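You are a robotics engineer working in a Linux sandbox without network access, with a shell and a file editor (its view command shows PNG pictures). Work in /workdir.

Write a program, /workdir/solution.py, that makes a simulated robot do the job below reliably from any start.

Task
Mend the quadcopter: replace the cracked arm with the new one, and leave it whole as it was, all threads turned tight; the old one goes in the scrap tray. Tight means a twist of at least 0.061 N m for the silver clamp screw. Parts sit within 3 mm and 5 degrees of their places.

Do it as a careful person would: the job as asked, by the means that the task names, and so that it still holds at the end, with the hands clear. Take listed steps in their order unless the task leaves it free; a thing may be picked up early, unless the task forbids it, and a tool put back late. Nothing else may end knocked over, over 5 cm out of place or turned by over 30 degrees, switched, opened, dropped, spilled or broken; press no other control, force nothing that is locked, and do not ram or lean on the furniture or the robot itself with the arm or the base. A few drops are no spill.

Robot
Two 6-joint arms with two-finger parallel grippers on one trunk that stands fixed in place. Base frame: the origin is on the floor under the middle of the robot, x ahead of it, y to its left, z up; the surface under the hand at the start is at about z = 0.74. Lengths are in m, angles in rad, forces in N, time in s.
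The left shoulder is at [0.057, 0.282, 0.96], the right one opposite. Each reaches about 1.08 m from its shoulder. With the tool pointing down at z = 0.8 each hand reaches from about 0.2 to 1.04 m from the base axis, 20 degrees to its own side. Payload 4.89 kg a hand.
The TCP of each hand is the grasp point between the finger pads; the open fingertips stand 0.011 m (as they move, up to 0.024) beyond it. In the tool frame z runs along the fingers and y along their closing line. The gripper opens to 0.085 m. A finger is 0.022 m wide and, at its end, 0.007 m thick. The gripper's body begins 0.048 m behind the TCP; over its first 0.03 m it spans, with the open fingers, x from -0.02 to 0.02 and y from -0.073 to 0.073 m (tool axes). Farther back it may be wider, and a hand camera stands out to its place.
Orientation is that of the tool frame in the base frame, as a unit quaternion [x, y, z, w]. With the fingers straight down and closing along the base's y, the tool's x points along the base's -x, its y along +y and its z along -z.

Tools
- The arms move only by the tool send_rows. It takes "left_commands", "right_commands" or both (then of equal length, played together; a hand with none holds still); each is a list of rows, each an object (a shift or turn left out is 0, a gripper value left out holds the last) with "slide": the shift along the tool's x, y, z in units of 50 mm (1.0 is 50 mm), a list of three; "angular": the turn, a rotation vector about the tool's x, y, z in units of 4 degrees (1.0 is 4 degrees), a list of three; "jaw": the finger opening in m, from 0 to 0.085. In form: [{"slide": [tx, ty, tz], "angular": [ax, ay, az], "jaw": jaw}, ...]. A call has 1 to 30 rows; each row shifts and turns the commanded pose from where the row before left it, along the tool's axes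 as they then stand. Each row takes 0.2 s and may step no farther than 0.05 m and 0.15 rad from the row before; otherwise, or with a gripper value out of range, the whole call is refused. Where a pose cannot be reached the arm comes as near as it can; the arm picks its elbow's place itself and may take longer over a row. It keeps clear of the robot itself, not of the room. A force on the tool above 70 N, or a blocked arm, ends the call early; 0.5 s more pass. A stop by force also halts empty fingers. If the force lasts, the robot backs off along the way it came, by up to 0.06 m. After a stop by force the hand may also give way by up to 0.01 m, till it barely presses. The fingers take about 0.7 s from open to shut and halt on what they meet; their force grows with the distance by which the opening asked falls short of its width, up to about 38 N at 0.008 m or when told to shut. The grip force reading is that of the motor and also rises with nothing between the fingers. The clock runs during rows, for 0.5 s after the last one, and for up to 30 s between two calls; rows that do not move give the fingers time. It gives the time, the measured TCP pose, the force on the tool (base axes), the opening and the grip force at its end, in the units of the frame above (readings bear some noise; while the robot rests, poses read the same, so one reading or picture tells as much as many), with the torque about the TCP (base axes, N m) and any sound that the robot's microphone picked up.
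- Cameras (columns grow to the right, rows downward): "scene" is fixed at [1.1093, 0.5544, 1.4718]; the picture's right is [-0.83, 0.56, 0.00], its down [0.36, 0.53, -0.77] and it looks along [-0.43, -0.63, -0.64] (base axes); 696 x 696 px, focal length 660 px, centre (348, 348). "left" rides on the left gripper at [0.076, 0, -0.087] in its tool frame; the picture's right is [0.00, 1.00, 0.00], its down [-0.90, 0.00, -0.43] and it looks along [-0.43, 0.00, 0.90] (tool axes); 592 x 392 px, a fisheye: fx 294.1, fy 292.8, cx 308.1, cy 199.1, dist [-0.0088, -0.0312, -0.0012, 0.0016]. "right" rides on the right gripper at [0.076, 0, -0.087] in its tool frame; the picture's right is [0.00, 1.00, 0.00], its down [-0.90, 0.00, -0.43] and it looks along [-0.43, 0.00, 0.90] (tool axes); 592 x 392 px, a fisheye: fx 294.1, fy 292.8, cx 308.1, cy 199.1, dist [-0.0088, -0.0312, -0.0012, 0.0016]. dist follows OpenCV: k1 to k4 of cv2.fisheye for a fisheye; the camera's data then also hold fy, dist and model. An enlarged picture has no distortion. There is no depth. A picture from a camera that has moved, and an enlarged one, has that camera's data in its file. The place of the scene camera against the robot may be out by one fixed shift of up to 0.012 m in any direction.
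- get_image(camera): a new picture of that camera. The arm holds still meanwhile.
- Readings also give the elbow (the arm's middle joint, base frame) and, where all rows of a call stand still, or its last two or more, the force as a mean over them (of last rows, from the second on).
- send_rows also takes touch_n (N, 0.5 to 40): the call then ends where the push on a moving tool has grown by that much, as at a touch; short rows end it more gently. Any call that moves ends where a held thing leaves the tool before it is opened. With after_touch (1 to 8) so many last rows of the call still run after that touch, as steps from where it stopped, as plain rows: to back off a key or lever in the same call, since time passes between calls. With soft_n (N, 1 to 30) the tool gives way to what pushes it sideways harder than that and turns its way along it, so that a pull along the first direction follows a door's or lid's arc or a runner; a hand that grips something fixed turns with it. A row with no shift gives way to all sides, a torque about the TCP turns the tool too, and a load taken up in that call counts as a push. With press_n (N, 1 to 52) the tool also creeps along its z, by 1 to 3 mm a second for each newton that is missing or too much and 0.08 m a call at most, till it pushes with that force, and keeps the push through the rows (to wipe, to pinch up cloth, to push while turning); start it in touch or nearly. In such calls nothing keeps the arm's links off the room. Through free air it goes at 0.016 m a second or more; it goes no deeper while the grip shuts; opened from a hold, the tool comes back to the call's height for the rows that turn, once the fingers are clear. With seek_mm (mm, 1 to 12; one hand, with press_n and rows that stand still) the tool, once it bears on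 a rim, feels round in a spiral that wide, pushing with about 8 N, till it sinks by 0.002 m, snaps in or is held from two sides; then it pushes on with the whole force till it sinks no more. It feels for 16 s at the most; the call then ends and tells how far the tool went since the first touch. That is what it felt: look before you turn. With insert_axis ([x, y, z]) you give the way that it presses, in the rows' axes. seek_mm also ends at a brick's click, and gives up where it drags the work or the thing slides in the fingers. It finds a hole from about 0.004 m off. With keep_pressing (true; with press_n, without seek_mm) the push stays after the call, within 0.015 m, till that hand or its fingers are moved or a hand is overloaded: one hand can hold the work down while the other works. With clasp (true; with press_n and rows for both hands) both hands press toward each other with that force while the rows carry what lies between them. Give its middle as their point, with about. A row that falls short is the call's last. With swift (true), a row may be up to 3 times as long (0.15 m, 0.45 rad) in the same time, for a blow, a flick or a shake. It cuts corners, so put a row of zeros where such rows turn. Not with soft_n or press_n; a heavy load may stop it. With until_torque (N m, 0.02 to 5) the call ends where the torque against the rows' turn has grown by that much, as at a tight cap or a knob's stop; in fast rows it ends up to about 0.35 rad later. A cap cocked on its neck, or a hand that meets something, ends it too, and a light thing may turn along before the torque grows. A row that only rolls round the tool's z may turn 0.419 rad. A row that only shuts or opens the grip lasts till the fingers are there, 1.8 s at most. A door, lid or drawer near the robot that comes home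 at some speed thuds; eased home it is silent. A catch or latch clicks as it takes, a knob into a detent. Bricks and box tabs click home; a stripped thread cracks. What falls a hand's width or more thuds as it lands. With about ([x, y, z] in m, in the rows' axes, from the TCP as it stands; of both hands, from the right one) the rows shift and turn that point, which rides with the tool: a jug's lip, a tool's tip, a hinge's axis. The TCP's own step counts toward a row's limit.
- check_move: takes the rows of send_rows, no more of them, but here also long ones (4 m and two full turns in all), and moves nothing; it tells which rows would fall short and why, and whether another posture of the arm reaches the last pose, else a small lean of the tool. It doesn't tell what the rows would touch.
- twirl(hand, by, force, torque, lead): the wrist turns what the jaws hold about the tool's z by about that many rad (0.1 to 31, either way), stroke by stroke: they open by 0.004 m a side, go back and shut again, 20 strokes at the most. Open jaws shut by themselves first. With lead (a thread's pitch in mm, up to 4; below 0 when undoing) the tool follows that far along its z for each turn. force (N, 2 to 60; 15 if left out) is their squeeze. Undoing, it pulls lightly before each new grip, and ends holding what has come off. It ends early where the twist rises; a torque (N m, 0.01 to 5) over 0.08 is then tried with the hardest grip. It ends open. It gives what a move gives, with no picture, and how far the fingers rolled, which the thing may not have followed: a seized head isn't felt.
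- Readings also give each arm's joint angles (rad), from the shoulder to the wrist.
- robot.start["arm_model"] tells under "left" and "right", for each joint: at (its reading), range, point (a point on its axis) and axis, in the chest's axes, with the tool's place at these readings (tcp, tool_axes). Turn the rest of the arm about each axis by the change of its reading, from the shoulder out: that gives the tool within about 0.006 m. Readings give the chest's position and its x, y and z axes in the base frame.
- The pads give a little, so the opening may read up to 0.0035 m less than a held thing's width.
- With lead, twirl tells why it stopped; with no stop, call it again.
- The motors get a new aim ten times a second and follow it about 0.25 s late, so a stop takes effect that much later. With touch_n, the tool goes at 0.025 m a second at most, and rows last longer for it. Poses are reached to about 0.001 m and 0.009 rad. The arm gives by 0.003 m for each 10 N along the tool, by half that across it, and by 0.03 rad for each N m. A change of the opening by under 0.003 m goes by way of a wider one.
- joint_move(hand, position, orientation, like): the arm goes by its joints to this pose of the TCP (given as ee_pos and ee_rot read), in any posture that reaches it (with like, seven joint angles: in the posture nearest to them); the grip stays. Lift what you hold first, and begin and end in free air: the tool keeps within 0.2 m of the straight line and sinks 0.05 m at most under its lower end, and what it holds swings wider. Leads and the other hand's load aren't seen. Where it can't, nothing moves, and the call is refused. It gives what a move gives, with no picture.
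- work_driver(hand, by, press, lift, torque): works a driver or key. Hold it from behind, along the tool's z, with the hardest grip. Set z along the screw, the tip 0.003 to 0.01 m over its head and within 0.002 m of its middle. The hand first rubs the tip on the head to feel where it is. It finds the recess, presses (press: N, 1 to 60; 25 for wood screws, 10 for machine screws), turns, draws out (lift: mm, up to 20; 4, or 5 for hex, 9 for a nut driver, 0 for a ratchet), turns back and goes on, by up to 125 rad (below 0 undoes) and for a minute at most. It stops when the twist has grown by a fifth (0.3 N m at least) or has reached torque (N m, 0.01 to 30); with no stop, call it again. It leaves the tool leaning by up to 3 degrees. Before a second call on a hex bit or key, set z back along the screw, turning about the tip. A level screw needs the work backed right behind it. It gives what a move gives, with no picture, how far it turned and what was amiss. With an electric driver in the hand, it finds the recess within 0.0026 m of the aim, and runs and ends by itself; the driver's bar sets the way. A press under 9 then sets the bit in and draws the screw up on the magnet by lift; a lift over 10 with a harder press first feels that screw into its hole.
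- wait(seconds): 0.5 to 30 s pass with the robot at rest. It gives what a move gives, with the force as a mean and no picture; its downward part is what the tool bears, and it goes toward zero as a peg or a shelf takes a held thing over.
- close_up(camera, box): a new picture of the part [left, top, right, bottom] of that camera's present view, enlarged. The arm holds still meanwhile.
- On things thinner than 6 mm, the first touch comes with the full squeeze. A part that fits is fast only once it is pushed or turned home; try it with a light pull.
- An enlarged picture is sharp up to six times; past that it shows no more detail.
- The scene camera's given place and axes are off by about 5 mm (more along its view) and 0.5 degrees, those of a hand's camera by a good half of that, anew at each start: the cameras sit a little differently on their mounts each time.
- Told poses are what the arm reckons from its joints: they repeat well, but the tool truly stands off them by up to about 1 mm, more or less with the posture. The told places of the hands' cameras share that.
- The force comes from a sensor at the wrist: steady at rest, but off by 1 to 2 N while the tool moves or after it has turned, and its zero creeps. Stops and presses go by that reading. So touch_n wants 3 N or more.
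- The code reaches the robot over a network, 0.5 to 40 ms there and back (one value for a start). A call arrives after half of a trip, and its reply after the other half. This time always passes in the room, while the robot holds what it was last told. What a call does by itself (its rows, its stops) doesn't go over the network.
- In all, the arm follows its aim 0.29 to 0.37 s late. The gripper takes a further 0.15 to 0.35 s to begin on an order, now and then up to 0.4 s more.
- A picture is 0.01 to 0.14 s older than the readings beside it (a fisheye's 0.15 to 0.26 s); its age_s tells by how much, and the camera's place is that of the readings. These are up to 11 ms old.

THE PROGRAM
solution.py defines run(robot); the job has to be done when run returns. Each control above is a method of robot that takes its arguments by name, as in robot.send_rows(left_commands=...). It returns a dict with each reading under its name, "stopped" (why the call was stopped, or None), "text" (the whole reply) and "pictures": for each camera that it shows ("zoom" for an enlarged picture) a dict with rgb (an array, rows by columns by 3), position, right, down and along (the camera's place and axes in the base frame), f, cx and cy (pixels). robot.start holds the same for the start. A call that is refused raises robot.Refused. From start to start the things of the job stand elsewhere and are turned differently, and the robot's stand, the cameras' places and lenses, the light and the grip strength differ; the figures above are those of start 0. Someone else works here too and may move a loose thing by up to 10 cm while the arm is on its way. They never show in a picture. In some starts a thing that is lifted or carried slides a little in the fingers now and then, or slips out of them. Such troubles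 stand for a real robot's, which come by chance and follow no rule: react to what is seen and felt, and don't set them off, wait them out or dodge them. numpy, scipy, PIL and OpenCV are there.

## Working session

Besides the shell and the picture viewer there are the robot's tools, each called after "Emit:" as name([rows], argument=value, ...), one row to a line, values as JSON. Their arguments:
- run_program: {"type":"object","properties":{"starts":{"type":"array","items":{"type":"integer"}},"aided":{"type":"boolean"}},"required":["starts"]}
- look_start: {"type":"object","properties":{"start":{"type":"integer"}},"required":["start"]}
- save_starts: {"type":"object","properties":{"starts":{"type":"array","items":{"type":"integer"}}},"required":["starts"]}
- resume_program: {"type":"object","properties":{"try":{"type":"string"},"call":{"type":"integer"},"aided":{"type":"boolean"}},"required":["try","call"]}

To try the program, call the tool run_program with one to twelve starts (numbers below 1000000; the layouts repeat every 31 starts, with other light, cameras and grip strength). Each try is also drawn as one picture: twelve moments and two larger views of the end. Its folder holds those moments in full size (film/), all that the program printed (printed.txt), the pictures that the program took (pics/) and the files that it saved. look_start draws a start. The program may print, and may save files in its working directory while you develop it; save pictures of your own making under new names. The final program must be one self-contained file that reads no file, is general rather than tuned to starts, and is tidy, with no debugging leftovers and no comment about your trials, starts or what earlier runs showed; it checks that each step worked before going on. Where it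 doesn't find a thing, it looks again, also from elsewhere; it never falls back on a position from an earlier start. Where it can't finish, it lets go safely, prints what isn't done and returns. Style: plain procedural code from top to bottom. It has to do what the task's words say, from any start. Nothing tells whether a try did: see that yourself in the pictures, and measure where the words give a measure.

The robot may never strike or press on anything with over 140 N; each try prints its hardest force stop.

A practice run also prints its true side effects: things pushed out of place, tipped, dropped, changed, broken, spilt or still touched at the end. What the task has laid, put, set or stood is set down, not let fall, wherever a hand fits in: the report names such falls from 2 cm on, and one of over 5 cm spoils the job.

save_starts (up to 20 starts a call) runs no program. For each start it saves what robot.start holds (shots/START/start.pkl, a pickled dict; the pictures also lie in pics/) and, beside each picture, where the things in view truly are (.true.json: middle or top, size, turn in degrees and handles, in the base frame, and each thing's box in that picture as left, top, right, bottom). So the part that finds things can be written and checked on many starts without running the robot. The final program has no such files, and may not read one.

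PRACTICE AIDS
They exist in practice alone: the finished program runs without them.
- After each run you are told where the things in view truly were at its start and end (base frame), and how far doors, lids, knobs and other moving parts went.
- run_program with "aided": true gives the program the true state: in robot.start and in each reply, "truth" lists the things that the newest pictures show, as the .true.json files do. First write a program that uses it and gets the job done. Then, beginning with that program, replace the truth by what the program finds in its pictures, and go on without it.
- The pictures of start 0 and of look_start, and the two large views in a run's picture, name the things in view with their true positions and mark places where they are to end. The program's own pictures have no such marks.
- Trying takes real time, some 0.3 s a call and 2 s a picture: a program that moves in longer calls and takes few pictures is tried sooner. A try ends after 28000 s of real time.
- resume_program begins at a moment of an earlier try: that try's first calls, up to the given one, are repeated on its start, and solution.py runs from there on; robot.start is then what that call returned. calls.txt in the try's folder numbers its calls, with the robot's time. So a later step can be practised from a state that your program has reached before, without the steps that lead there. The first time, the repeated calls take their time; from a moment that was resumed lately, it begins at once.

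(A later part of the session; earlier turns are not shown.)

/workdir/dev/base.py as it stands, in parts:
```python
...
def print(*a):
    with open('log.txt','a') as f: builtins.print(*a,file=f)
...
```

```bash
cd /workdir; cat src/a_vision.py; cat dev/build.sh; cat dev/hook.py; cat dev/exp3.py
```

```text
"""Replaces the cracked arm of a quadcopter with one hand.

The fingers undo the two clamp screws, set the clamp aside with the screws in it, lay the cracked
arm in the tray, seat the new arm, put the clamp back and turn the screws tight.

Poses are 4 x 4 matrices in the base frame. Seat, arms and clamp share one frame when assembled:
its origin is on top of the arm's plate at the middle hole, x runs out to the motor and z is up.
"""
from types import SimpleNamespace

import cv2
import numpy as np
from scipy.optimize import least_squares
from scipy.spatial.transform import Rotation

MM = 0.001
UP = np.array([0.0, 0.0, 1.0])


# ---------------------------------------------------------------- poses

def shift(x=0.0, y=0.0, z=0.0):
    pose = np.eye(4)
    pose[:3, 3] = x, y, z
    return pose


def turn(x=0.0, y=0.0, z=0.0):
    pose = np.eye(4)
    pose[:3, :3] = Rotation.from_rotvec([x, y, z]).as_matrix()
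    return pose


def nudge(pose, step):
    return pose @ shift(*step[:3]) @ turn(*step[3:])


def carry(pose, points):
    return points @ pose[:3, :3].T + pose[:3, 3]


def between(first, second):
    return np.linalg.inv(first) @ second


def rotvec(pose):
    return Rotation.from_matrix(pose[:3, :3]).as_rotvec()


def distance(first, second):
    return np.linalg.norm(first[:3, 3] - second[:3, 3])


# ---------------------------------------------------------------- shapes, in mm

ANY, DARK, GREEN, ORANGE, RED = (0, 0, 0), (-0.7, -0.3, 0), (-0.6, 1, -0.15), (1, 0, -0.6), (1, -1, 0)


def edges(corners, z, tint, depth=0, gap=1.5):
    """Edge points along a line and its mirror image: place, outward normal, up, the side's depth, colour."""
    rows = []
    for a, b in zip(np.array(corners[:-1], float), np.array(corners[1:], float)):
        length = np.linalg.norm(b - a)
        count = int(np.ceil(length / gap))
        nx, ny = (a[1] - b[1]) / length, (b[0] - a[0]) / length
        for x, y in a + np.outer((np.arange(count) + 0.5) / count, b - a):
            rows += [[x * MM, s * y * MM, z * MM, nx, s * ny, 0, *UP, depth * MM, *tint] for s in (1, -1)]
    return np.array(rows)


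def ring(x, z, radius, count=24, tint=ANY, depth=0):
    angles = np.arange(count) * 2 * np.pi / count
    return np.array([[(x + radius * c) * MM, radius * s * MM, z * MM, c, s, 0, *UP, depth * MM, *tint]
                     for c, s in zip(np.cos(angles), np.sin(angles))])


def placed(pose, shape):
    return np.c_[carry(pose, shape[:, :3]), shape[:, 3:6] @ pose[:3, :3].T, shape[:, 6:9] @ pose[:3, :3].T,
                 shape[:, 9:]]


def spots(xs, ys, z):
    """A grid of points and its mirror image."""
    return np.array([[x, s * y, z] for x in xs for y in ys for s in (1, -1)]) * MM


def four_times(points):
    hub = shift(-69 * MM)
    return np.vstack([carry(hub @ turn(z=k * np.pi / 2) @ np.linalg.inv(hub), points) for k in range(4)])


SCREWS = (13, -13)
HEADS = {x: ring(x, 15.45, 4, 32) for x in SCREWS}
RAILS = np.vstack([edges([(-20, 11.6), (20, 11.6)], 2.8, GREEN, 10),
                   edges([(-21.05, 9.4), (-21.05, 11.2)], 2.8, GREEN, 8.8, 0.25),
                   edges([(21.05, 11.2), (21.05, 9.8)], 2.8, GREEN, 10, 0.2)])
CLAMP = np.vstack([edges([(-18, 8.1), (18, 8.1)], 11, RED), ring(0, 11, 2.75)]
                  + [edges(end, 11, tint, depth, 1) for end in ([(-21, 0), (-21, 5)], [(21, 5), (21, 0)])
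                     for tint, depth in ((ANY, 0), (RED, 11))])
TIPPED_CLAMP = np.vstack([edges([(-18, 5.5), (18, 5.5)], 16, RED, 16), edges([(-21, 0), (-21, 5)], 13, RED, 10, 1),
                          edges([(21, 5), (21, 0)], 13, RED, 10, 1)])
SCREWED_CLAMP = np.vstack([CLAMP, RAILS, *HEADS.values()])
ROOT = np.vstack([edges([(-25.1, 0), (-25.1, 7)], 0, DARK, 6, 0.7), edges([(-24, 8), (26, 8)], 0, DARK, 6)])
NECK = edges([(26, 8), (70, 8), (77.7, 13.6)], 0, DARK, 6)
PLUG = edges([(24, 0), (24, 4.7), (30.3, 4.7), (30.3, 0)], 2.7, ORANGE, 2.7, 0.8)
MOTOR = ring(90, 18, 14, 48, DARK, 16)
FOOT = np.vstack([ring(90, -6.5, 10.5, 32, GREEN), ring(90, -17.5, 5.5, 16, GREEN, 0.5)])
PROFILE = placed(turn(x=np.pi / 2), np.vstack([
    edges([(70, -6), (-25, -6), (-25, 0), (23, 0)], 8, DARK, 16, 1),
    edges([(24, 0), (24, 2.7), (30.3, 2.7), (30.3, 0)], 4.7, ORANGE, 9.4, 0.4),
    edges([(31, 1.6), (76, 1.6), (76, 18), (104, 18), (104, 3)], 0, DARK, 0, 1),
    edges([(100.5, -7), (95.5, -18), (84.5, -18), (79.5, -7)], 0, GREEN, 0, 0.5)])[::2])
ARM_ROOT = np.vstack([ROOT, PLUG] + [ring(x, 0, 2.8, 12) for x in (-13, 0, 13)])
ARM = np.vstack([ARM_ROOT, NECK, ring(90, 18.7, 12.3, 32)])
EMPTY_SEAT = np.vstack([RAILS, edges([(20, 8.1), (-20, 8.1)], -6, GREEN)] + [ring(x, -6, 2.65, 16) for x in SCREWS])
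FILLED_SEAT = np.vstack([RAILS, PLUG, edges([(22, 8), (40, 8)], 0, DARK, 6, 1)])
TRAY = np.vstack([edges(side, 30, RED, 30, 4)
                  for side in ([(-92, 0), (-92, 40)], [(-82, 50), (82, 50)], [(92, 40), (92, 0)])])

# Colour patterns: (colour, whether it shows there, points). The first entry seeds the search.
QUAD_LOOK = [("red", True, spots([60, 65], [0, 4], 2)),
             ("red", True, four_times(spots([-19, -6, 6, 19], [5], 11))),
             ("dark", True, four_times(spots([-40, -30, 36], [4], 0))),
             ("dark", False, four_times(spots([20, 40, 60], [24], -18)))]
CLAMP_LOOK = [("red", True, spots([-6, 0, 6], [5], 9)),
              ("red", True, spots([-18, 18], [2, 5], 9))]
CLAMP_LOOK += [("red", False, points[side::2]) for side in (0, 1) for points in (
    spots([-15, 0, 15], [15, 22], 8), carry(turn(z=np.pi / 2), spots([-5, 0, 5], [28, 35], 8)))]
TRAY_LOOK = [("red", True, spots(range(-84, 85, 21), [20, 32, 44], 25)),
             ("red", False, np.vstack([spots(range(-80, 81, 40), [58, 70], 25),
                                       spots([-116, -102, 102, 116], [10, 35], 25)]))]

SEAT_HEIGHT = 24 * MM
BOARD_HEIGHT = 6 * MM


def way(look, shape, resting, angle=0.0, **play):
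    """A way for a thing to lie: its colours, its outline, its pose over the table and the play in that."""
    return SimpleNamespace(look=look, shape=shape, resting=resting, angle=angle, play=play)


def arm_rolled(angle):
    return shift(z=-3 * MM) @ turn(x=angle) @ shift(z=3 * MM)


def arm_way(band, degrees, height=13 * MM, slope=-0.05):
    """An arm rolled about its length, in a frame that is not. The band is its colour where the cracked one has tape."""
    plug, foot = ("orange", spots([26, 28], [0, 2], 2.7)), ("green", spots([87, 93], [0, 3], -13))
    mark, shape = {0: (plug, ARM), 48: (plug, np.vstack([ARM_ROOT, NECK, MOTOR])), 93: (foot, PROFILE)}.get(
        abs(degrees), (foot, np.vstack([ROOT, NECK, FOOT])))
    body = [mark, ("dark", np.vstack([spots([73], [0, 5], -3), spots([78, 102], [5, 11], -3)])),
            (band, spots([60, 65], [4], -3)),
            ("dark", spots([-21, -7, 7, 20], [0, 5], -3)), ("dark", spots([35, 43, 52], [5], -3))]
    beside = np.vstack([spots([10, 30, 40, 50, 60], [15], -3), spots([115], [0, 8], -3)])
    angle = np.radians(degrees)
    look = [(colour, True, carry(arm_rolled(angle), points)) for colour, points in body] + [("dark", False, beside)]
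    play = {} if shape is PROFILE else {"rise": 0.006, "pitch": 0.06, "roll": 0.02}
    return way(look, placed(arm_rolled(angle), shape), shift(z=height) @ turn(y=slope), angle, **play)


def arm_ways(band):
    """An arm on the table with any side up, or with its root propped on the seat."""
    rolled = [arm_way(band, degrees) for degrees in (0, 48, -48, 93, -93, 140, -140, 180)]
    return rolled + [arm_way(band, 0, 34 * MM, 0.12)]


WAYS = {"quadcopter": [way(QUAD_LOOK, SCREWED_CLAMP, shift(z=SEAT_HEIGHT), rise=0.002)],
        "clamp": [way(CLAMP_LOOK, CLAMP, shift(z=z), rise=0.004) for z in (BOARD_HEIGHT, SEAT_HEIGHT)],
        "scrap tray": [way(TRAY_LOOK, TRAY, np.eye(4))],
        "cracked arm": arm_ways("red"),
        "new arm": arm_ways("dark")}


# ---------------------------------------------------------------- seeing

def develop(picture, mount=None):
    """Adds the camera's pose, corrected by its mount, and the logarithm of the colours."""
    pose = shift(*picture["position"])
    pose[:3, :3] = np.transpose([picture["right"], picture["down"], picture["along"]])
    smooth = cv2.GaussianBlur(np.asarray(picture["rgb"], np.float32), (0, 0), 0.7)
    return dict(picture, pose=pose if mount is None else pose @ mount, smooth=smooth, log=np.log(smooth + 25))


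def project(picture, points):
    x, y, z = np.moveaxis(carry(np.linalg.inv(picture["pose"]), points), -1, 0)
    if picture.get("model") == "fisheye":
        radius = np.hypot(x, y) + 1e-9
        angle = np.minimum(np.arctan2(radius, z), 1.5)
        scale = angle * np.polyval([*picture["dist"][::-1], 1], angle ** 2) / radius
    else:
        scale = 1 / np.maximum(z, 1e-3)
    return np.stack([picture["cx"] + picture["f"] * scale * x,
                     picture["cy"] + picture.get("fy", picture["f"]) * scale * y], -1) - 0.5


def sample(image, pixels, border=cv2.BORDER_CONSTANT):
    return cv2.remap(image, pixels.astype(np.float32), None, cv2.INTER_LINEAR, borderMode=border)


def ramp(values, low, high):
    return np.clip((values - low) / (high - low), 0, 1)


def colour_maps(picture):
    r, g, b = np.moveaxis(picture["smooth"], -1, 0)
    warm = (r - g) / (r + 15)
    light = np.percentile(r, 80)
    return {"red": ramp(warm, 0.1, 0.3) * ramp((g - b) / (np.abs(r - b) + 5), 0.3, 0.18),
            "orange": ramp(warm, 0.12, 0.28) * ramp((g - b) / (np.abs(r - b) + 5), 0.05, 0.15) * ramp(r, 70, 120),
            "green": ramp((g - np.maximum(r, b)) / (g + 15), 0.04, 0.14) * ramp((g - b) / (g + 15), 0.15, 0.3),
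            "wood": ramp((r - b) / (r + 15), 0.25, 0.35),
            "dark": ramp(np.maximum(r, g) / light, 0.75, 0.5) * ramp((r - b) / (r + 15), 0.4, 0.25)}


def coverage(picture, colour, points):
    """The share of the points that show a colour; there may be many sets of them."""
    if "maps" not in picture:
        picture["maps"] = colour_maps(picture)
    pixels = project(picture, points)
    return sample(picture["maps"][colour], pixels.reshape(-1, *pixels.shape[-2:])).mean(1).reshape(points.shape[:-2])


def likeness(picture, look, pose):
    shares = [(coverage(picture, colour, carry(pose, points)), shows) for colour, shows, points in look]
    return np.prod([share if shows else 1 - share for share, shows in shares])


def search(picture, look, resting, around, radius, avoid):
    """Finds a colour pattern at any heading near a place, but not where its first colour is known to be."""
    look = [(colour, shows, carry(resting, points)) for colour, shows, points in look]
    key_colour, _, key_points = look[0]
    middle = key_points.mean(0)
    step = np.clip(np.ptp(key_points[:, 0]) / 30, 2 * MM, 5 * MM)
    line = np.arange(-radius, radius, step)
    grid = np.stack(np.meshgrid(around[0] + line, around[1] + line, [middle[2]]), -1)
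    seeds = np.array([coverage(picture, key_colour, row) for row in grid]) > 0.35
    width = 2 * int(np.linalg.norm(key_points - middle, axis=1).min() / step) + 1
    seeds = grid[cv2.dilate(seeds.astype(np.uint8), np.ones((width, width), np.uint8)) > 0]
    for place in avoid.get(key_colour, ()):
        seeds = seeds[np.linalg.norm(seeds[:, 0, :2] - place[:2], axis=1) > 0.025]
    best, best_score = None, 0.05
    for yaw in np.radians(np.arange(0, 360, 4)):
        places, scores = seeds[::len(seeds) // 30000 + 1], 1.0
        for colour, shows, points in look[1:] + look[:1]:
            if len(places):
                share = coverage(picture, colour, places + carry(turn(z=yaw), points - middle))
                scores = scores * (share if shows else 1 - share)
                places, scores = places[scores > best_score], scores[scores > best_score]
        if len(places):
            best_score = scores.max()
            best = shift(*places[scores.argmax(), 0]) @ turn(z=yaw) @ shift(*-middle) @ resting
    return best


def outline(picture, shape, pose):
    """A shape's edge points as this camera sees them, their normals in the picture and pixels per metre."""
    eye = between(pose, picture["pose"])[:3, 3]
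    tops, sideways, up, depth = np.split(shape[:, :10], [3, 6, 9], 1)
    low = (np.sum((eye - tops) * sideways, 1) * np.sum((eye - tops) * up, 1) > 0)[:, None]
    points = tops - low * depth * up
    pixels, along, out = (project(picture, carry(pose, points + 1e-4 * step))
                          for step in (0, np.cross(up, sideways), sideways + np.sign(depth) * (1 - 2 * low) * up))
    normals = (along - pixels)[:, ::-1] * [1, -1]
    normals *= np.sign(np.sum(normals * (out - pixels), 1))[:, None]
    normals /= np.linalg.norm(normals, axis=1)[:, None] + 1e-12
    return points, normals, picture["f"] / np.linalg.norm(eye - points.mean(0))


def contrast(picture, pixels, across, tints):
    step = (sample(picture["log"], pixels - across, cv2.BORDER_REPLICATE)
            - sample(picture["log"], pixels + across, cv2.BORDER_REPLICATE))
    inside = np.all((pixels > 0) & (pixels < picture["log"].shape[1::-1]), -1)
    return inside * np.where(tints.any(1), np.maximum(np.sum(step * tints, -1), 0), np.sqrt(np.mean(step ** 2, -1)))


def scan(picture, shape, pose, reach, swing):
    """Slides and turns a shape in its own plane to where its outline best lies on edges."""
    step = max(reach / 10, 0.3 * MM)
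    line = np.arange(-reach, reach + step / 2, step)
    slides = np.stack(np.meshgrid(line, line, [0.0]), -1).reshape(-1, 3)
    middle = shape[:, :3].mean(0)
    count = int(swing * np.abs(shape[:, 0] - middle[0]).max() / step / 1.5 + 0.5)
    best, best_score = pose, 0.0
    for yaw in np.arange(-count, count + 1) * swing / max(count, 1):
        turned = pose @ shift(*middle) @ turn(z=yaw) @ shift(*-middle)
        points, normals, scale = outline(picture, shape, turned)
        pixels = project(picture, carry(turned, slides[:, None] + points))
        strength = contrast(picture, pixels, normals * max(1.2, 0.8 * step * scale), shape[:, 10:])
        scores = np.mean(strength / (strength + 0.25), 1)
        if scores.max() > best_score:
            best, best_score = turned @ shift(*slides[scores.argmax()]), scores.max()
    return best


def match(picture, shape, pose, reach):
    """Pairs a shape's points with the nearest strong edges of a picture."""
    points, normals, scale = outline(picture, shape, pose)
    offsets = np.linspace(-1, 1, 41)
    pixels = project(picture, carry(pose, points)) + offsets[:, None, None] * max(reach * scale, 2.5) * normals
    strength = contrast(picture, pixels, 1.2 * normals, shape[:, 10:])
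    peaks = np.zeros_like(strength)
    peaks[1:-1] = strength[1:-1] * (strength[1:-1] >= np.maximum(strength[2:], strength[:-2]))
    pick = np.argmax(peaks * np.exp(-offsets ** 2)[:, None], 0), np.arange(len(points))
    found = peaks[pick] > 0.07
    return points[found], pixels[pick][found], normals[found] / max(0.4, 0.08 * MM * scale)


def misfit(picture, pairs, pose):
    points, pixels, weighted_normals = pairs
    return np.sum((project(picture, carry(pose, points)) - pixels) * weighted_normals, 1)


def softened(errors):
    return np.sign(errors) * np.sqrt(np.log1p(errors ** 2)) / 3


def settle(pictures, pairs, start, guess, play):
    """The pose that best explains paired edges, kept within its play of the guess."""
    def errors(step):
        pose = nudge(start, step * play)
        away = between(guess, pose)
        return np.concatenate([softened(misfit(picture, found, pose)) for picture, found in zip(pictures, pairs)]
                              + [np.r_[away[:3, 3], rotvec(away)] / play])
    return nudge(start, least_squares(errors, np.zeros(6), max_nfev=25).x * play)


def fit(picture, shape, guess, reach, swing, rise=0.05 * MM, pitch=0.001, roll=0.001):
    """Fits a shape to a picture. Gives its pose and the share of its outline that was seen."""
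    pose = scan(picture, shape, guess, reach, swing)
    play = np.array([0.05, 0.05, rise, roll, pitch, 1.0 if swing else 0.001])
    for near in (max(reach / 4, 0.8 * MM), max(reach / 8, 0.5 * MM), 0.4 * MM):
        pairs = match(picture, shape, pose, near)
        pose = settle([picture], [pairs], pose, guess, play)
    return pose, np.sum(np.abs(misfit(picture, pairs, pose)) < 2.5) / len(shape)


def best_fit(picture, shape, guesses, reach, swing, **play):
    return max((fit(picture, shape, guess, reach, swing, **play) for guess in guesses), key=lambda found: found[1])
#!/bin/sh
cd /workdir; cat src/a_vision.py src/b_motion.py src/c_job.py > src/final.py
if [ "$1" = final ]; then cp src/final.py solution.py; else cat src/final.py dev/hook.py > solution.py; fi
python -m pyflakes src/final.py 2>/dev/null; python -c "import ast;ast.parse(open('solution.py').read())"; wc -l src/final.py; awk 'length>120' src/final.py


# ================= development hook (not part of the final program)
import pickle as _pk, sys as _sys, traceback as _tb
_S={'n':0,'truth':None,'k':0}
def _log(*a):
    with open('log.txt','a') as f: print(*a,file=f)
def _f(v,d=1): return '['+' '.join(f'{x:.{d}f}' for x in np.ravel(v))+']'
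def _where():
    out=[];fr=_sys._getframe(2)
    while fr:
        n=fr.f_code.co_name
        if n=='run': break
        if n[0] not in '_<' and n not in('send','move'): out.append(n)
        fr=fr.f_back
    return '/'.join(out[::-1][-3:])
def _true(t):
    T=shift(*t['centre'])@turn(z=np.radians(t['yaw'])); n=t['name']
    if 'clamp' in n: return T@shift(0,0,-0.0055)
    if 'quad' in n: return T@turn(z=-np.pi/4)@shift(0.069,0,-0.014)
    if 'arm' in n: return T@turn(y=-np.radians(t['tilt']))@shift(-0.041,0,-0.008)
    return T@shift(0,0,-0.015)
class _Robot:
    def __init__(s,r): s.r=r; s.start=r.start; s.Refused=r.Refused
    def __getattr__(s,name):
        def _call(**k):
            r=getattr(s.r,name)(**k); _S['n']+=1; h='right' if 'right_commands' in k else 'left'
            if 'left_ee_pos' in r:
                extra=[l[:75] for l in r['text'].split('\n') if not l.startswith(('left','right','chest','clock'))]
                _log(_S['n'],_where(),'t',r['clock'],'p',_f(np.array(r[h+'_ee_pos'])*1e3),'F',_f(r[h+'_ft_force']),'Tz',r[h+'_ft_torque'][2],'w',round(r[h+'_width']*1e3,1),'g',r[h+'_finger_force'],'j6',r[h+'_joint angles'][-1],{a:round(b,3) for a,b in k.items() if 'comm' not in a} or '',extra or '')
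            else:
                for c,p in r['pictures'].items():
                    p['id']=_S['n']; p['truth']=r.get('truth'); p['where']=_where()
                    q={a:b for a,b in p.items() if a!='rgb'}; _pk.dump(q,open(f"k{_S['n']:03d}.pkl",'wb')); cv2.imwrite(f"k{_S['n']:03d}.png",p['rgb'][:,:,::-1])
                tr=' '.join(f"{t['name'][:3]}{_f(np.array(t['centre'])*1e3,0)}/{t['yaw']:.0f}/{t['tilt']}" for t in r.get('truth') or [] if 'centre' in t and any(n in t['name'] for n in ('clamp','arm','quad','tray')))
                _log(_S['n'],_where(),'PIC',k['camera'],'TRUTH' if tr else '',tr)
            return r
        return _call
_fit0=fit
def _fit(picture,shape,guess,*a,**k):
    pose,share=_fit0(picture,shape,guess,*a,**k)
    name=next((n for n,v in globals().items() if v is shape),next((('ARM' if not w.angle else f'ARM{np.degrees(w.angle):.0f}') for n,v in WAYS.items() for w in v if w.shape is shape),'mixed' if len(shape)>40 else 'head'))
    d=between(guess,pose); s=f"   fit {name} share {share:.2f} moved {_f(d[:3,3]*1e3)} {_f(np.degrees(rotvec(d)))} at {_f(pose[:3,3]*1e3)}"
    want={'TRAY':'tray','CLAMP':'red arm clamp','ARM':' arm','ARM_ROOT':' arm'}.get(name,' arm' if name.startswith('ARM') else 'quadcopter')
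    ts=[_true(t) for t in picture.get('truth') or [] if 'centre' in t and t['name'].endswith(want)]
    if ts:
        d=between(min(ts,key=lambda T:distance(T,pose)),pose); s+=f" ERR {_f(d[:3,3]*1e3)} {_f(np.degrees(rotvec(d)))}"
    _log(s); _S['k']+=1
    with open('fits.pkl','ab') as f: _pk.dump(dict(id=picture.get('id'),name=name,shape=shape,guess=guess,pose=pose,share=share,a=a,k=k,where=picture.get('where')),f)
    return pose,share
fit=_fit
_search0=search
def _search(picture,look,*a,**k):
    T=_search0(picture,look,*a,**k); name=next((f'{n}{np.degrees(w.angle):.0f}' for n,v in WAYS.items() for i,w in enumerate(v) if w.look is look),'?')
    if T is not None and likeness(picture,look,T)>0.15: _log('   search',name,None if T is None else f"{_f(T[:3,3]*1e3,0)} yaw {np.degrees(np.arctan2(T[1,0],T[0,0])):.0f} like {likeness(picture,look,T):.2f}")
    return T
search=_search
def _spy(name):
    f0=globals()[name]
    def _w(bot,*a,**k):
        r=f0(bot,*a,**k)
        s=f"{_f(r[:3,3]*1e3)} {_f(np.degrees(rotvec(r)))}" if isinstance(r,np.ndarray) and r.shape==(4,4) else r
        _log('   =>',name,s,f"mount {_f(bot.mount[:3,3]*1e3)} {_f(np.degrees(rotvec(bot.mount)),2)} seat {_f(bot.seat[:3,3]*1e3)}" if name in('calibrate_camera','feel_height') else '')
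        if name=='feel_height': _pk.dump(dict(mount=bot.mount,seat=bot.seat),open('cal.pkl','wb'))
        return r
    globals()[name]=_w
for _n in ('calibrate_camera','feel_height','lifts_freely','feels_tight','head_is_down','in_hand','lower_onto_pin','is_seated','tray_is_at','pick_arm'):
    if _n in globals(): _spy(_n)
_run0=run
def run(robot):
    _run0(_Robot(robot))

# forced drops, development only
_D={'rng':None,'plan':None}
_move0=move
def _move(bot,*goals,**k):
    w=[];fr=_sys._getframe(1)
    while fr: w.append(fr.f_code.co_name); fr=fr.f_back
    if _D['rng'] is None:
        _D['rng']=r=np.random.default_rng(int(abs(bot.robot.start['left_ee_pos'][0])*1e5)+SEED); _D['plan']={'scrap_cracked_arm':r.choice([1,1,1,3,3]),'fit_new_arm':r.choice([0,1,3,3,5,5]),'set_clamp_aside':r.choice([0,1,99,99,99]),'put_clamp_back':r.choice([0,1,99,99,99])}
    for step in _D['plan']:
        if step in w and w[0] in('carry_arm','seat_new_arm','carry_clamp') and holds(bot):
            _D['plan'][step]-=1
            if _D['plan'][step]==-1:
                a=hand_pose(bot); f=_D['rng'].uniform(0.05,0.45) if (step=='scrap_cracked_arm' and distance(a,bot.seat)<0.1) else _D['rng'].uniform(0.55,1)
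                if step=='put_clamp_back': f=_D['rng'].choice([0.3,1])
                _move0(bot,shift(*(goals[0][:3,3]-a[:3,3])*f)@a,**k); _log('   FORCED DROP',step,_f(between(bot.seat,hand_pose(bot))[:3,3]*1e3,0))
                send(bot,[{'jaw':0.026}]+2*REST); send(bot,[{'jaw':0.0}]); bot.near=hand_pose(bot)
    return _move0(bot,*goals,**k)
move=_move
```

```bash
cd /workdir; ls; ls tries 2>/dev/null | tail -50; cat dev/sheet.py; cat dev/q.py; cat dev/tp.py
```

```text
dev
pics
runs
shots
solution.py
src
src_v1
start0
import sys,glob,cv2,numpy as np
ims=[]
for a in sys.argv[1:]:
    run,i,j=a.split(':')
    for f in sorted(glob.glob(f'runs/{run}/pics/*.png'))[int(i):int(j)]:
        im=cv2.imread(f); h,w=im.shape[:2]; im=cv2.resize(im[:,(w-h)//2:(w+h)//2],(190,190),interpolation=cv2.INTER_AREA)
        cv2.putText(im,run[9:]+':'+f.split('/')[-1][:3],(2,14),0,0.5,(255,0,255),1); ims.append(im)
while len(ims)%8: ims.append(ims[0]*0)
cv2.imwrite('dev/t.png',np.vstack([np.hstack(ims[i:i+8]) for i in range(0,len(ims),8)]))
import sys,json; sys.path.insert(0,'dev')
from tp import *
def jp(run,name):
    p=json.load(open(f'runs/{run}/pics/{name}.json')); p['rgb']=cv2.imread(f'runs/{run}/pics/{name}.png')[:,:,::-1].copy(); return develop(p)
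if __name__=='__main__':
  for run,n,z,thing in (('029_start1026','134_left','135_zoom','cracked arm'),('029_start1026','142_left','143_zoom','cracked arm'),('026_start1008','129_left','130_zoom','new arm'),('026_start1008','135_left','136_zoom','new arm')):
    p=jp(run,n); lie=WAYS[thing][0]; c=carry(p['pose'],np.array([0,0,0.43]))
    T=search(p,lie.look,raised(lie.resting,0.74),c,0.15,{})
    if T is None: print('none'); continue
    T2,s=fit(jp(run,z),lie.shape,T,0.012,0.15,**lie.play)
    for P in (T,T2): print(run,n,round(s,2),[(c,round(float(coverage(p,c,carry(P,pts))),2)) for c,s_,pts in lie.look])
    print('   light',np.percentile(p['smooth'][...,0],80).round(),[sample(p['smooth'],project(p,carry(T2,pts))[None])[0].mean(0).round().astype(int).tolist() for c,s_,pts in lie.look])
import pickle,glob,cv2,numpy as np,sys
sys.path.insert(0,'src'); from final import *
def fits(run):
    out=[]
    with open(f'runs/{run}/fits.pkl','rb') as f:
        while True:
            try: out.append(pickle.load(f))
            except EOFError: return out
def pic(run,i):
    p=pickle.load(open(f'runs/{run}/k{i:03d}.pkl','rb')); p['rgb']=cv2.imread(f'runs/{run}/k{i:03d}.png')[:,:,::-1].copy()
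    return develop(p,pickle.load(open(f'runs/{run}/cal.pkl','rb'))['mount'])
def cases(pat):
    for r in sorted(glob.glob(f'runs/{pat}_*')):
        run=r[5:]; best={}
        for f in fits(run):
            if f['name'] in('TIPPED_CLAMP','CLAMP') and 'locate' not in f['where'] and (f['id'] not in best or f['share']>best[f['id']]['share']): best[f['id']]=f
        for i,f in best.items():
            if f['name']=='TIPPED_CLAMP' and f['share']>0.6: yield run,i,f
if __name__=='__main__':
    ims=[]
    for run,i,f in cases('022'):
        p=pic(run,i); xs,ys=np.meshgrid(np.arange(-26,26,0.2),np.arange(-22,22,0.2))
        pts=np.stack([xs,ys,np.full_like(xs,8)],-1)*MM
        im=sample(p['rgb'],project(p,carry(f['pose'],pts))).copy()
        cv2.putText(im,f"{run[9:]}:{i} {f['share']:.2f} {head_side(p,f['pose']):.0f}",(2,14),0,0.5,(0,0,255),1); ims.append(im)
    print(len(ims))
    while len(ims)%6: ims.append(ims[0]*0)
    cv2.imwrite('dev/t.png',np.vstack([np.hstack(ims[i:i+6]) for i in range(0,len(ims),6)])[:,:,::-1])
```

```bash
cd /workdir; ls runs | tr '\n' ' ' | tail -c 2500; echo; grep -n "scrap_cracked\|lay_in_tray\|carry_arm\|lift_cracked" runs/023_start72/log.txt | cut -c1-260 | head -40
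```

```text
1 008_start11 008_start12 008_start13 008_start17 008_start2 008_start22 008_start26 008_start4 008_start5 008_start9 009_start1 009_start17 009_start4 009_start5 010_start0 010_start12 010_start9 011_start0 011_start1 011_start10 011_start11 011_start13 011_start17 011_start2 011_start22 011_start3 011_start4 011_start5 011_start9 012_start14 012_start15 012_start16 012_start18 012_start19 012_start20 012_start21 012_start25 012_start27 012_start6 012_start7 012_start8 013_start14 013_start15 013_start16 013_start18 013_start19 013_start20 013_start21 013_start22 013_start27 013_start6 013_start7 013_start8 014_start10 014_start12 014_start14 014_start15 014_start16 014_start18 014_start19 014_start20 014_start21 014_start6 014_start7 014_start8 015_start23 015_start24 015_start25 015_start26 015_start27 015_start28 015_start29 015_start30 016_start12 016_start18 016_start23 016_start24 016_start25 016_start26 016_start27 016_start28 016_start29 016_start30 016_start6 016_start8 017_start31 017_start32 017_start33 017_start34 017_start35 017_start36 017_start37 017_start38 017_start39 017_start40 017_start41 017_start42 018_start31 018_start32 018_start33 018_start36 018_start38 018_start40 019_start33 019_start36 019_start38 019_start43 019_start44 019_start45 019_start46 019_start47 019_start48 019_start49 019_start50 019_start51 020_start52 020_start53 020_start54 020_start55 020_start56 020_start57 020_start58 020_start59 020_start60 020_start61 020_start62 020_start63 021_start0 021_start11 021_start19 021_start23 021_start6 021_start9 022_start0 022_start11 022_start19 022_start23 022_start27 022_start3 022_start6 022_start9 023_start0 023_start11 023_start23 023_start64 023_start65 023_start66 023_start67 023_start68 023_start69 023_start70 023_start71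 023_start72 024_start73 024_start74 024_start75 024_start76 024_start77 024_start78 024_start79 024_start80 024_start81 024_start82 024_start83 024_start84 025_start13 025_start19 025_start9 026_start1000 026_start1001 026_start1002 026_start1003 026_start1004 026_start1005 026_start1006 026_start1007 026_start1008 026_start1009 026_start1010 026_start1011 027_start1012 027_start1013 027_start1014 027_start1015 027_start1016 027_start1017 027_start1018 027_start1019 027_start1020 027_start1021 027_start1022 027_start1023 028_start1017 029_start1024 029_start1025 029_start1026 029_start1027 029_start1028 029_start1029 029_start1030 029_start1031 029_start1032 029_start1033 029_start1034 029_start1035 
117:80 lift_cracked_arm/travel_near/travel t 180.6 p [611.2 38.7 823.6] F [0.1 0.7 0.4] Tz 0.01 w 26.4 g 0.1 j6 -1.95  
120:82 lift_cracked_arm/take/arrive t 181.9 p [611.1 38.6 809.1] F [0.5 0.3 0.4] Tz 0.01 w 26.4 g 0.0 j6 -1.962  
121:83 lift_cracked_arm/take/arrive t 183.1 p [611.4 39.3 809.9] F [0.3 0.2 0.1] Tz 0.0 w 26.4 g 0.1 j6 -1.96  
122:84 lift_cracked_arm/take/arrive t 184.3 p [611.5 39.1 809.9] F [0.3 0.0 -0.1] Tz 0.01 w 26.4 g 0.2 j6 -1.958  
123:85 lift_cracked_arm/take/lower t 188.0 p [611.0 38.8 776.9] F [0.3 0.4 0.9] Tz 0.02 w 26.4 g 0.1 j6 -1.962 {'touch_n': 3} 
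124:86 lift_cracked_arm/take/set_jaw t 189.6 p [611.0 38.8 777.0] F [0.1 0.3 0.0] Tz 0.03 w 16.0 g 38.7 j6 -1.953  
125:87 scrap_cracked_arm/lift_cracked_arm/lifts_freely t 191.0 p [611.0 38.8 777.0] F [0.3 0.5 0.6] Tz 0.02 w 16.0 g 38.5 j6 -1.953  
126:88 scrap_cracked_arm/lift_cracked_arm/lifts_freely t 193.9 p [611.2 38.9 786.1] F [-0.2 0.2 -1.0] Tz 0.0 w 16.0 g 38.3 j6 -1.953  
128:89 scrap_cracked_arm/lift_cracked_arm/lifts_freely t 195.3 p [611.2 38.9 786.1] F [-0.2 0.3 -0.8] Tz 0.0 w 16.0 g 38.6 j6 -1.953  
129:90 scrap_cracked_arm/lift_cracked_arm/lifts_freely t 198.1 p [611.1 39.0 795.2] F [0.4 0.4 -0.8] Tz -0.01 w 16.0 g 38.6 j6 -1.953  
131:91 scrap_cracked_arm/lay_in_tray/carry_arm t 199.6 p [610.9 39.0 840.7] F [-0.1 0.5 0.1] Tz 0.01 w 16.0 g 38.7 j6 -1.953  
132:92 scrap_cracked_arm/lay_in_tray/carry_arm t 201.8 p [500.9 -70.0 841.4] F [0.4 1.0 -0.2] Tz 0.0 w 16.0 g 38.5 j6 -1.723  
133:93 scrap_cracked_arm/lay_in_tray/carry_arm t 203.4 p [501.2 -69.7 838.1] F [-0.2 0.7 0.7] Tz -0.01 w 16.0 g 38.8 j6 -1.03  
134:94 scrap_cracked_arm/lay_in_tray/carry_arm t 206.6 p [782.9 -133.1 836.9] F [-1.0 0.5 1.7] Tz -0.05 w 16.0 g 39.3 j6 -1.141  
135:95 lay_in_tray/tray_is_at/snap PIC left TRUTH new[679 -94 766]/141/0 red[595 120 751]/-135/0 sil[604 128 759]/102/0 sil[585 110 759]/105/0 cra[783 -142 811]/-93/46 scr[840 -132 755]/-76/0 lon[693 120 778]/-90/0
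137:96 lay_in_tray/lay_down/carry_arm t 207.9 p [782.6 -132.9 836.6] F [-0.5 0.8 0.4] Tz -0.04 w 16.0 g 38.3 j6 -1.141  
138:97 lay_in_tray/lay_down/carry_arm t 210.9 p [501.6 -70.4 838.0] F [0.1 0.3 0.4] Tz -0.02 w 16.0 g 38.8 j6 -1.019  
139:98 lay_in_tray/lay_down/carry_arm t 212.8 p [499.8 -70.3 836.7] F [0.0 -0.2 2.3] Tz -0.1 w 16.0 g 38.8 j6 0.035  
140:99 lay_in_tray/lay_down/carry_arm t 214.6 p [425.8 6.9 836.0] F [0.5 -0.8 1.7] Tz -0.09 w 16.0 g 38.6 j6 -0.002  
162:110 scrap_cracked_arm/locate/zoom PIC left TRUTH new[679 -94 766]/141/0 red[595 120 751]/-135/0 sil[604 128 759]/102/0 sil[585 110 759]/105/0 cra[389 32 761]/-34/6
165:111 scrap_cracked_arm/locate/zoom PIC left TRUTH new[679 -94 766]/141/0 red[595 120 751]/-135/0 sil[604 128 759]/102/0 sil[585 110 759]/105/0 cra[389 32 761]/-34/6
168:112 scrap_cracked_arm/locate/zoom PIC left TRUTH new[679 -94 766]/141/0 red[595 120 751]/-135/0 sil[604 128 759]/102/0 sil[585 110 759]/105/0 cra[389 32 761]/-34/6
171:113 scrap_cracked_arm/locate/likely_places PIC scene TRUTH new[679 -94 766]/141/0 red[595 120 751]/-135/0 sil[604 128 759]/102/0 sil[585 110 759]/105/0 cra[389 32 761]/-34/6
181:116 scrap_cracked_arm/locate/zoom PIC left TRUTH new[679 -94 766]/141/0 red[595 120 751]/-135/0 sil[604 128 759]/102/0 sil[585 110 759]/105/0 cra[389 32 761]/-34/6
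184:117 scrap_cracked_arm/locate/zoom PIC left TRUTH new[679 -94 766]/141/0 red[595 120 751]/-135/0 sil[604 128 759]/102/0 sil[585 110 759]/105/0 cra[389 32 761]/-34/6
199:122 scrap_cracked_arm/locate/zoom PIC left TRUTH new[679 -94 766]/141/0 red[595 120 751]/-135/0 sil[604 128 759]/102/0 sil[585 110 759]/105/0 cra[389 32 761]/-34/6
202:123 scrap_cracked_arm/locate/zoom PIC left TRUTH new[679 -94 766]/141/0 red[595 120 751]/-135/0 sil[604 128 759]/102/0 sil[585 110 759]/105/0 cra[389 32 761]/-34/6
217:128 scrap_cracked_arm/locate/zoom PIC left TRUTH new[679 -94 766]/141/0 red[595 120 751]/-135/0 sil[604 128 759]/102/0 sil[585 110 759]/105/0 cra[389 32 761]/-34/6
220:129 scrap_cracked_arm/locate/zoom PIC left TRUTH new[679 -94 766]/141/0 red[595 120 751]/-135/0 sil[604 128 759]/102/0 sil[585 110 759]/105/0 cra[389 32 761]/-34/6
223:130 scrap_cracked_arm/locate/zoom PIC left TRUTH new[679 -94 766]/141/0 red[595 120 751]/-135/0 sil[604 128 759]/102/0 sil[585 110 759]/105/0 cra[389 32 761]/-34/6
229:133 scrap_cracked_arm/pick_arm t 251.6 p [383.0 33.8 842.6] F [0.3 0.3 0.9] Tz -0.03 w 23.9 g 0.0 j6 0.017  
230:134 scrap_cracked_arm/pick_arm t 254.1 p [386.8 33.1 807.6] F [-0.5 0.1 -0.1] Tz 0.01 w 23.9 g 0.0 j6 0.012 {'touch_n': 8} 
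233:136 scrap_cracked_arm/pick_arm/arrive t 255.5 p [387.5 32.5 803.4] F [-0.6 -0.6 -0.6] Tz 0.03 w 23.9 g 0.1 j6 0.007  
234:137 scrap_cracked_arm/pick_arm/arrive t 256.7 p [387.9 31.2 803.4] F [-0.2 0.0 -0.2] Tz 0.01 w 23.9 g 0.0 j6 0.014  
235:138 scrap_cracked_arm/pick_arm/arrive t 257.9 p [388.3 32.0 802.6] F [-0.7 -0.2 -0.1] Tz 0.02 w 23.9 g 0.1 j6 0.005  
236:139 scrap_cracked_arm/pick_arm/lower t 262.0 p [390.9 29.9 767.2] F [0.3 0.1 -0.1] Tz -0.02 w 23.9 g 0.0 j6 0.016 {'touch_n': 3} 
237:140 scrap_cracked_arm/pick_arm/set_jaw t 263.4 p [390.8 29.9 767.2] F [0.4 0.0 -0.2] Tz -0.02 w 16.0 g 39.3 j6 0.016  
238:141 scrap_cracked_arm/pick_arm/lifts_freely t 264.8 p [390.8 29.9 767.2] F [0.3 -0.3 0.0] Tz -0.01 w 16.0 g 38.7 j6 0.016  
239:142 scrap_cracked_arm/pick_arm/lifts_freely t 267.4 p [390.8 29.7 774.8] F [0.2 0.2 -0.9] Tz -0.01 w 16.0 g 39.0 j6 0.016  
241:143 scrap_cracked_arm/pick_arm/rise t 269.3 p [390.8 29.9 795.3] F [0.3 0.0 -1.1] Tz -0.01 w 16.0 g 38.6 j6 0.016  
```

```bash
cd /workdir; python - <<'E'
import cv2,numpy as np
a=cv2.imread('runs/023_start72/k095.png'); b=cv2.imread('runs/029_start1024/pics/121_left.png')
import glob
print(sorted(glob.glob('runs/029_start1025/pics/*.png'))[15:26])
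E
```

```text
['runs/029_start1025/pics/101_zoom.png', 'runs/029_start1025/pics/102_scene.png', 'runs/029_start1025/pics/104_left.png', 'runs/029_start1025/pics/105_zoom.png', 'runs/029_start1025/pics/108_zoom.png', 'runs/029_start1025/pics/124_left.png', 'runs/029_start1025/pics/130_left.png', 'runs/029_start1025/pics/131_zoom.png', 'runs/029_start1025/pics/133_left.png', 'runs/029_start1025/pics/136_left.png', 'runs/029_start1025/pics/137_zoom.png']
```

```bash
cd /workdir; python - <<'E'
import cv2,numpy as np
a=cv2.imread('runs/023_start72/k095.png'); b=cv2.imread('runs/029_start1024/pics/121_left.png'); c=cv2.imread('runs/029_start1025/pics/124_left.png')
import glob,re
d=None
for l in open('runs/023_start71/log.txt'):
    if 'tray_is_at/snap' in l: d=cv2.imread(f'runs/023_start71/k{int(l.split()[0]):03d}.png')
cv2.imwrite('dev/t.png',np.vstack([np.hstack([a,b]),np.hstack([c,d])]))
E
```

```text
(no output)
```

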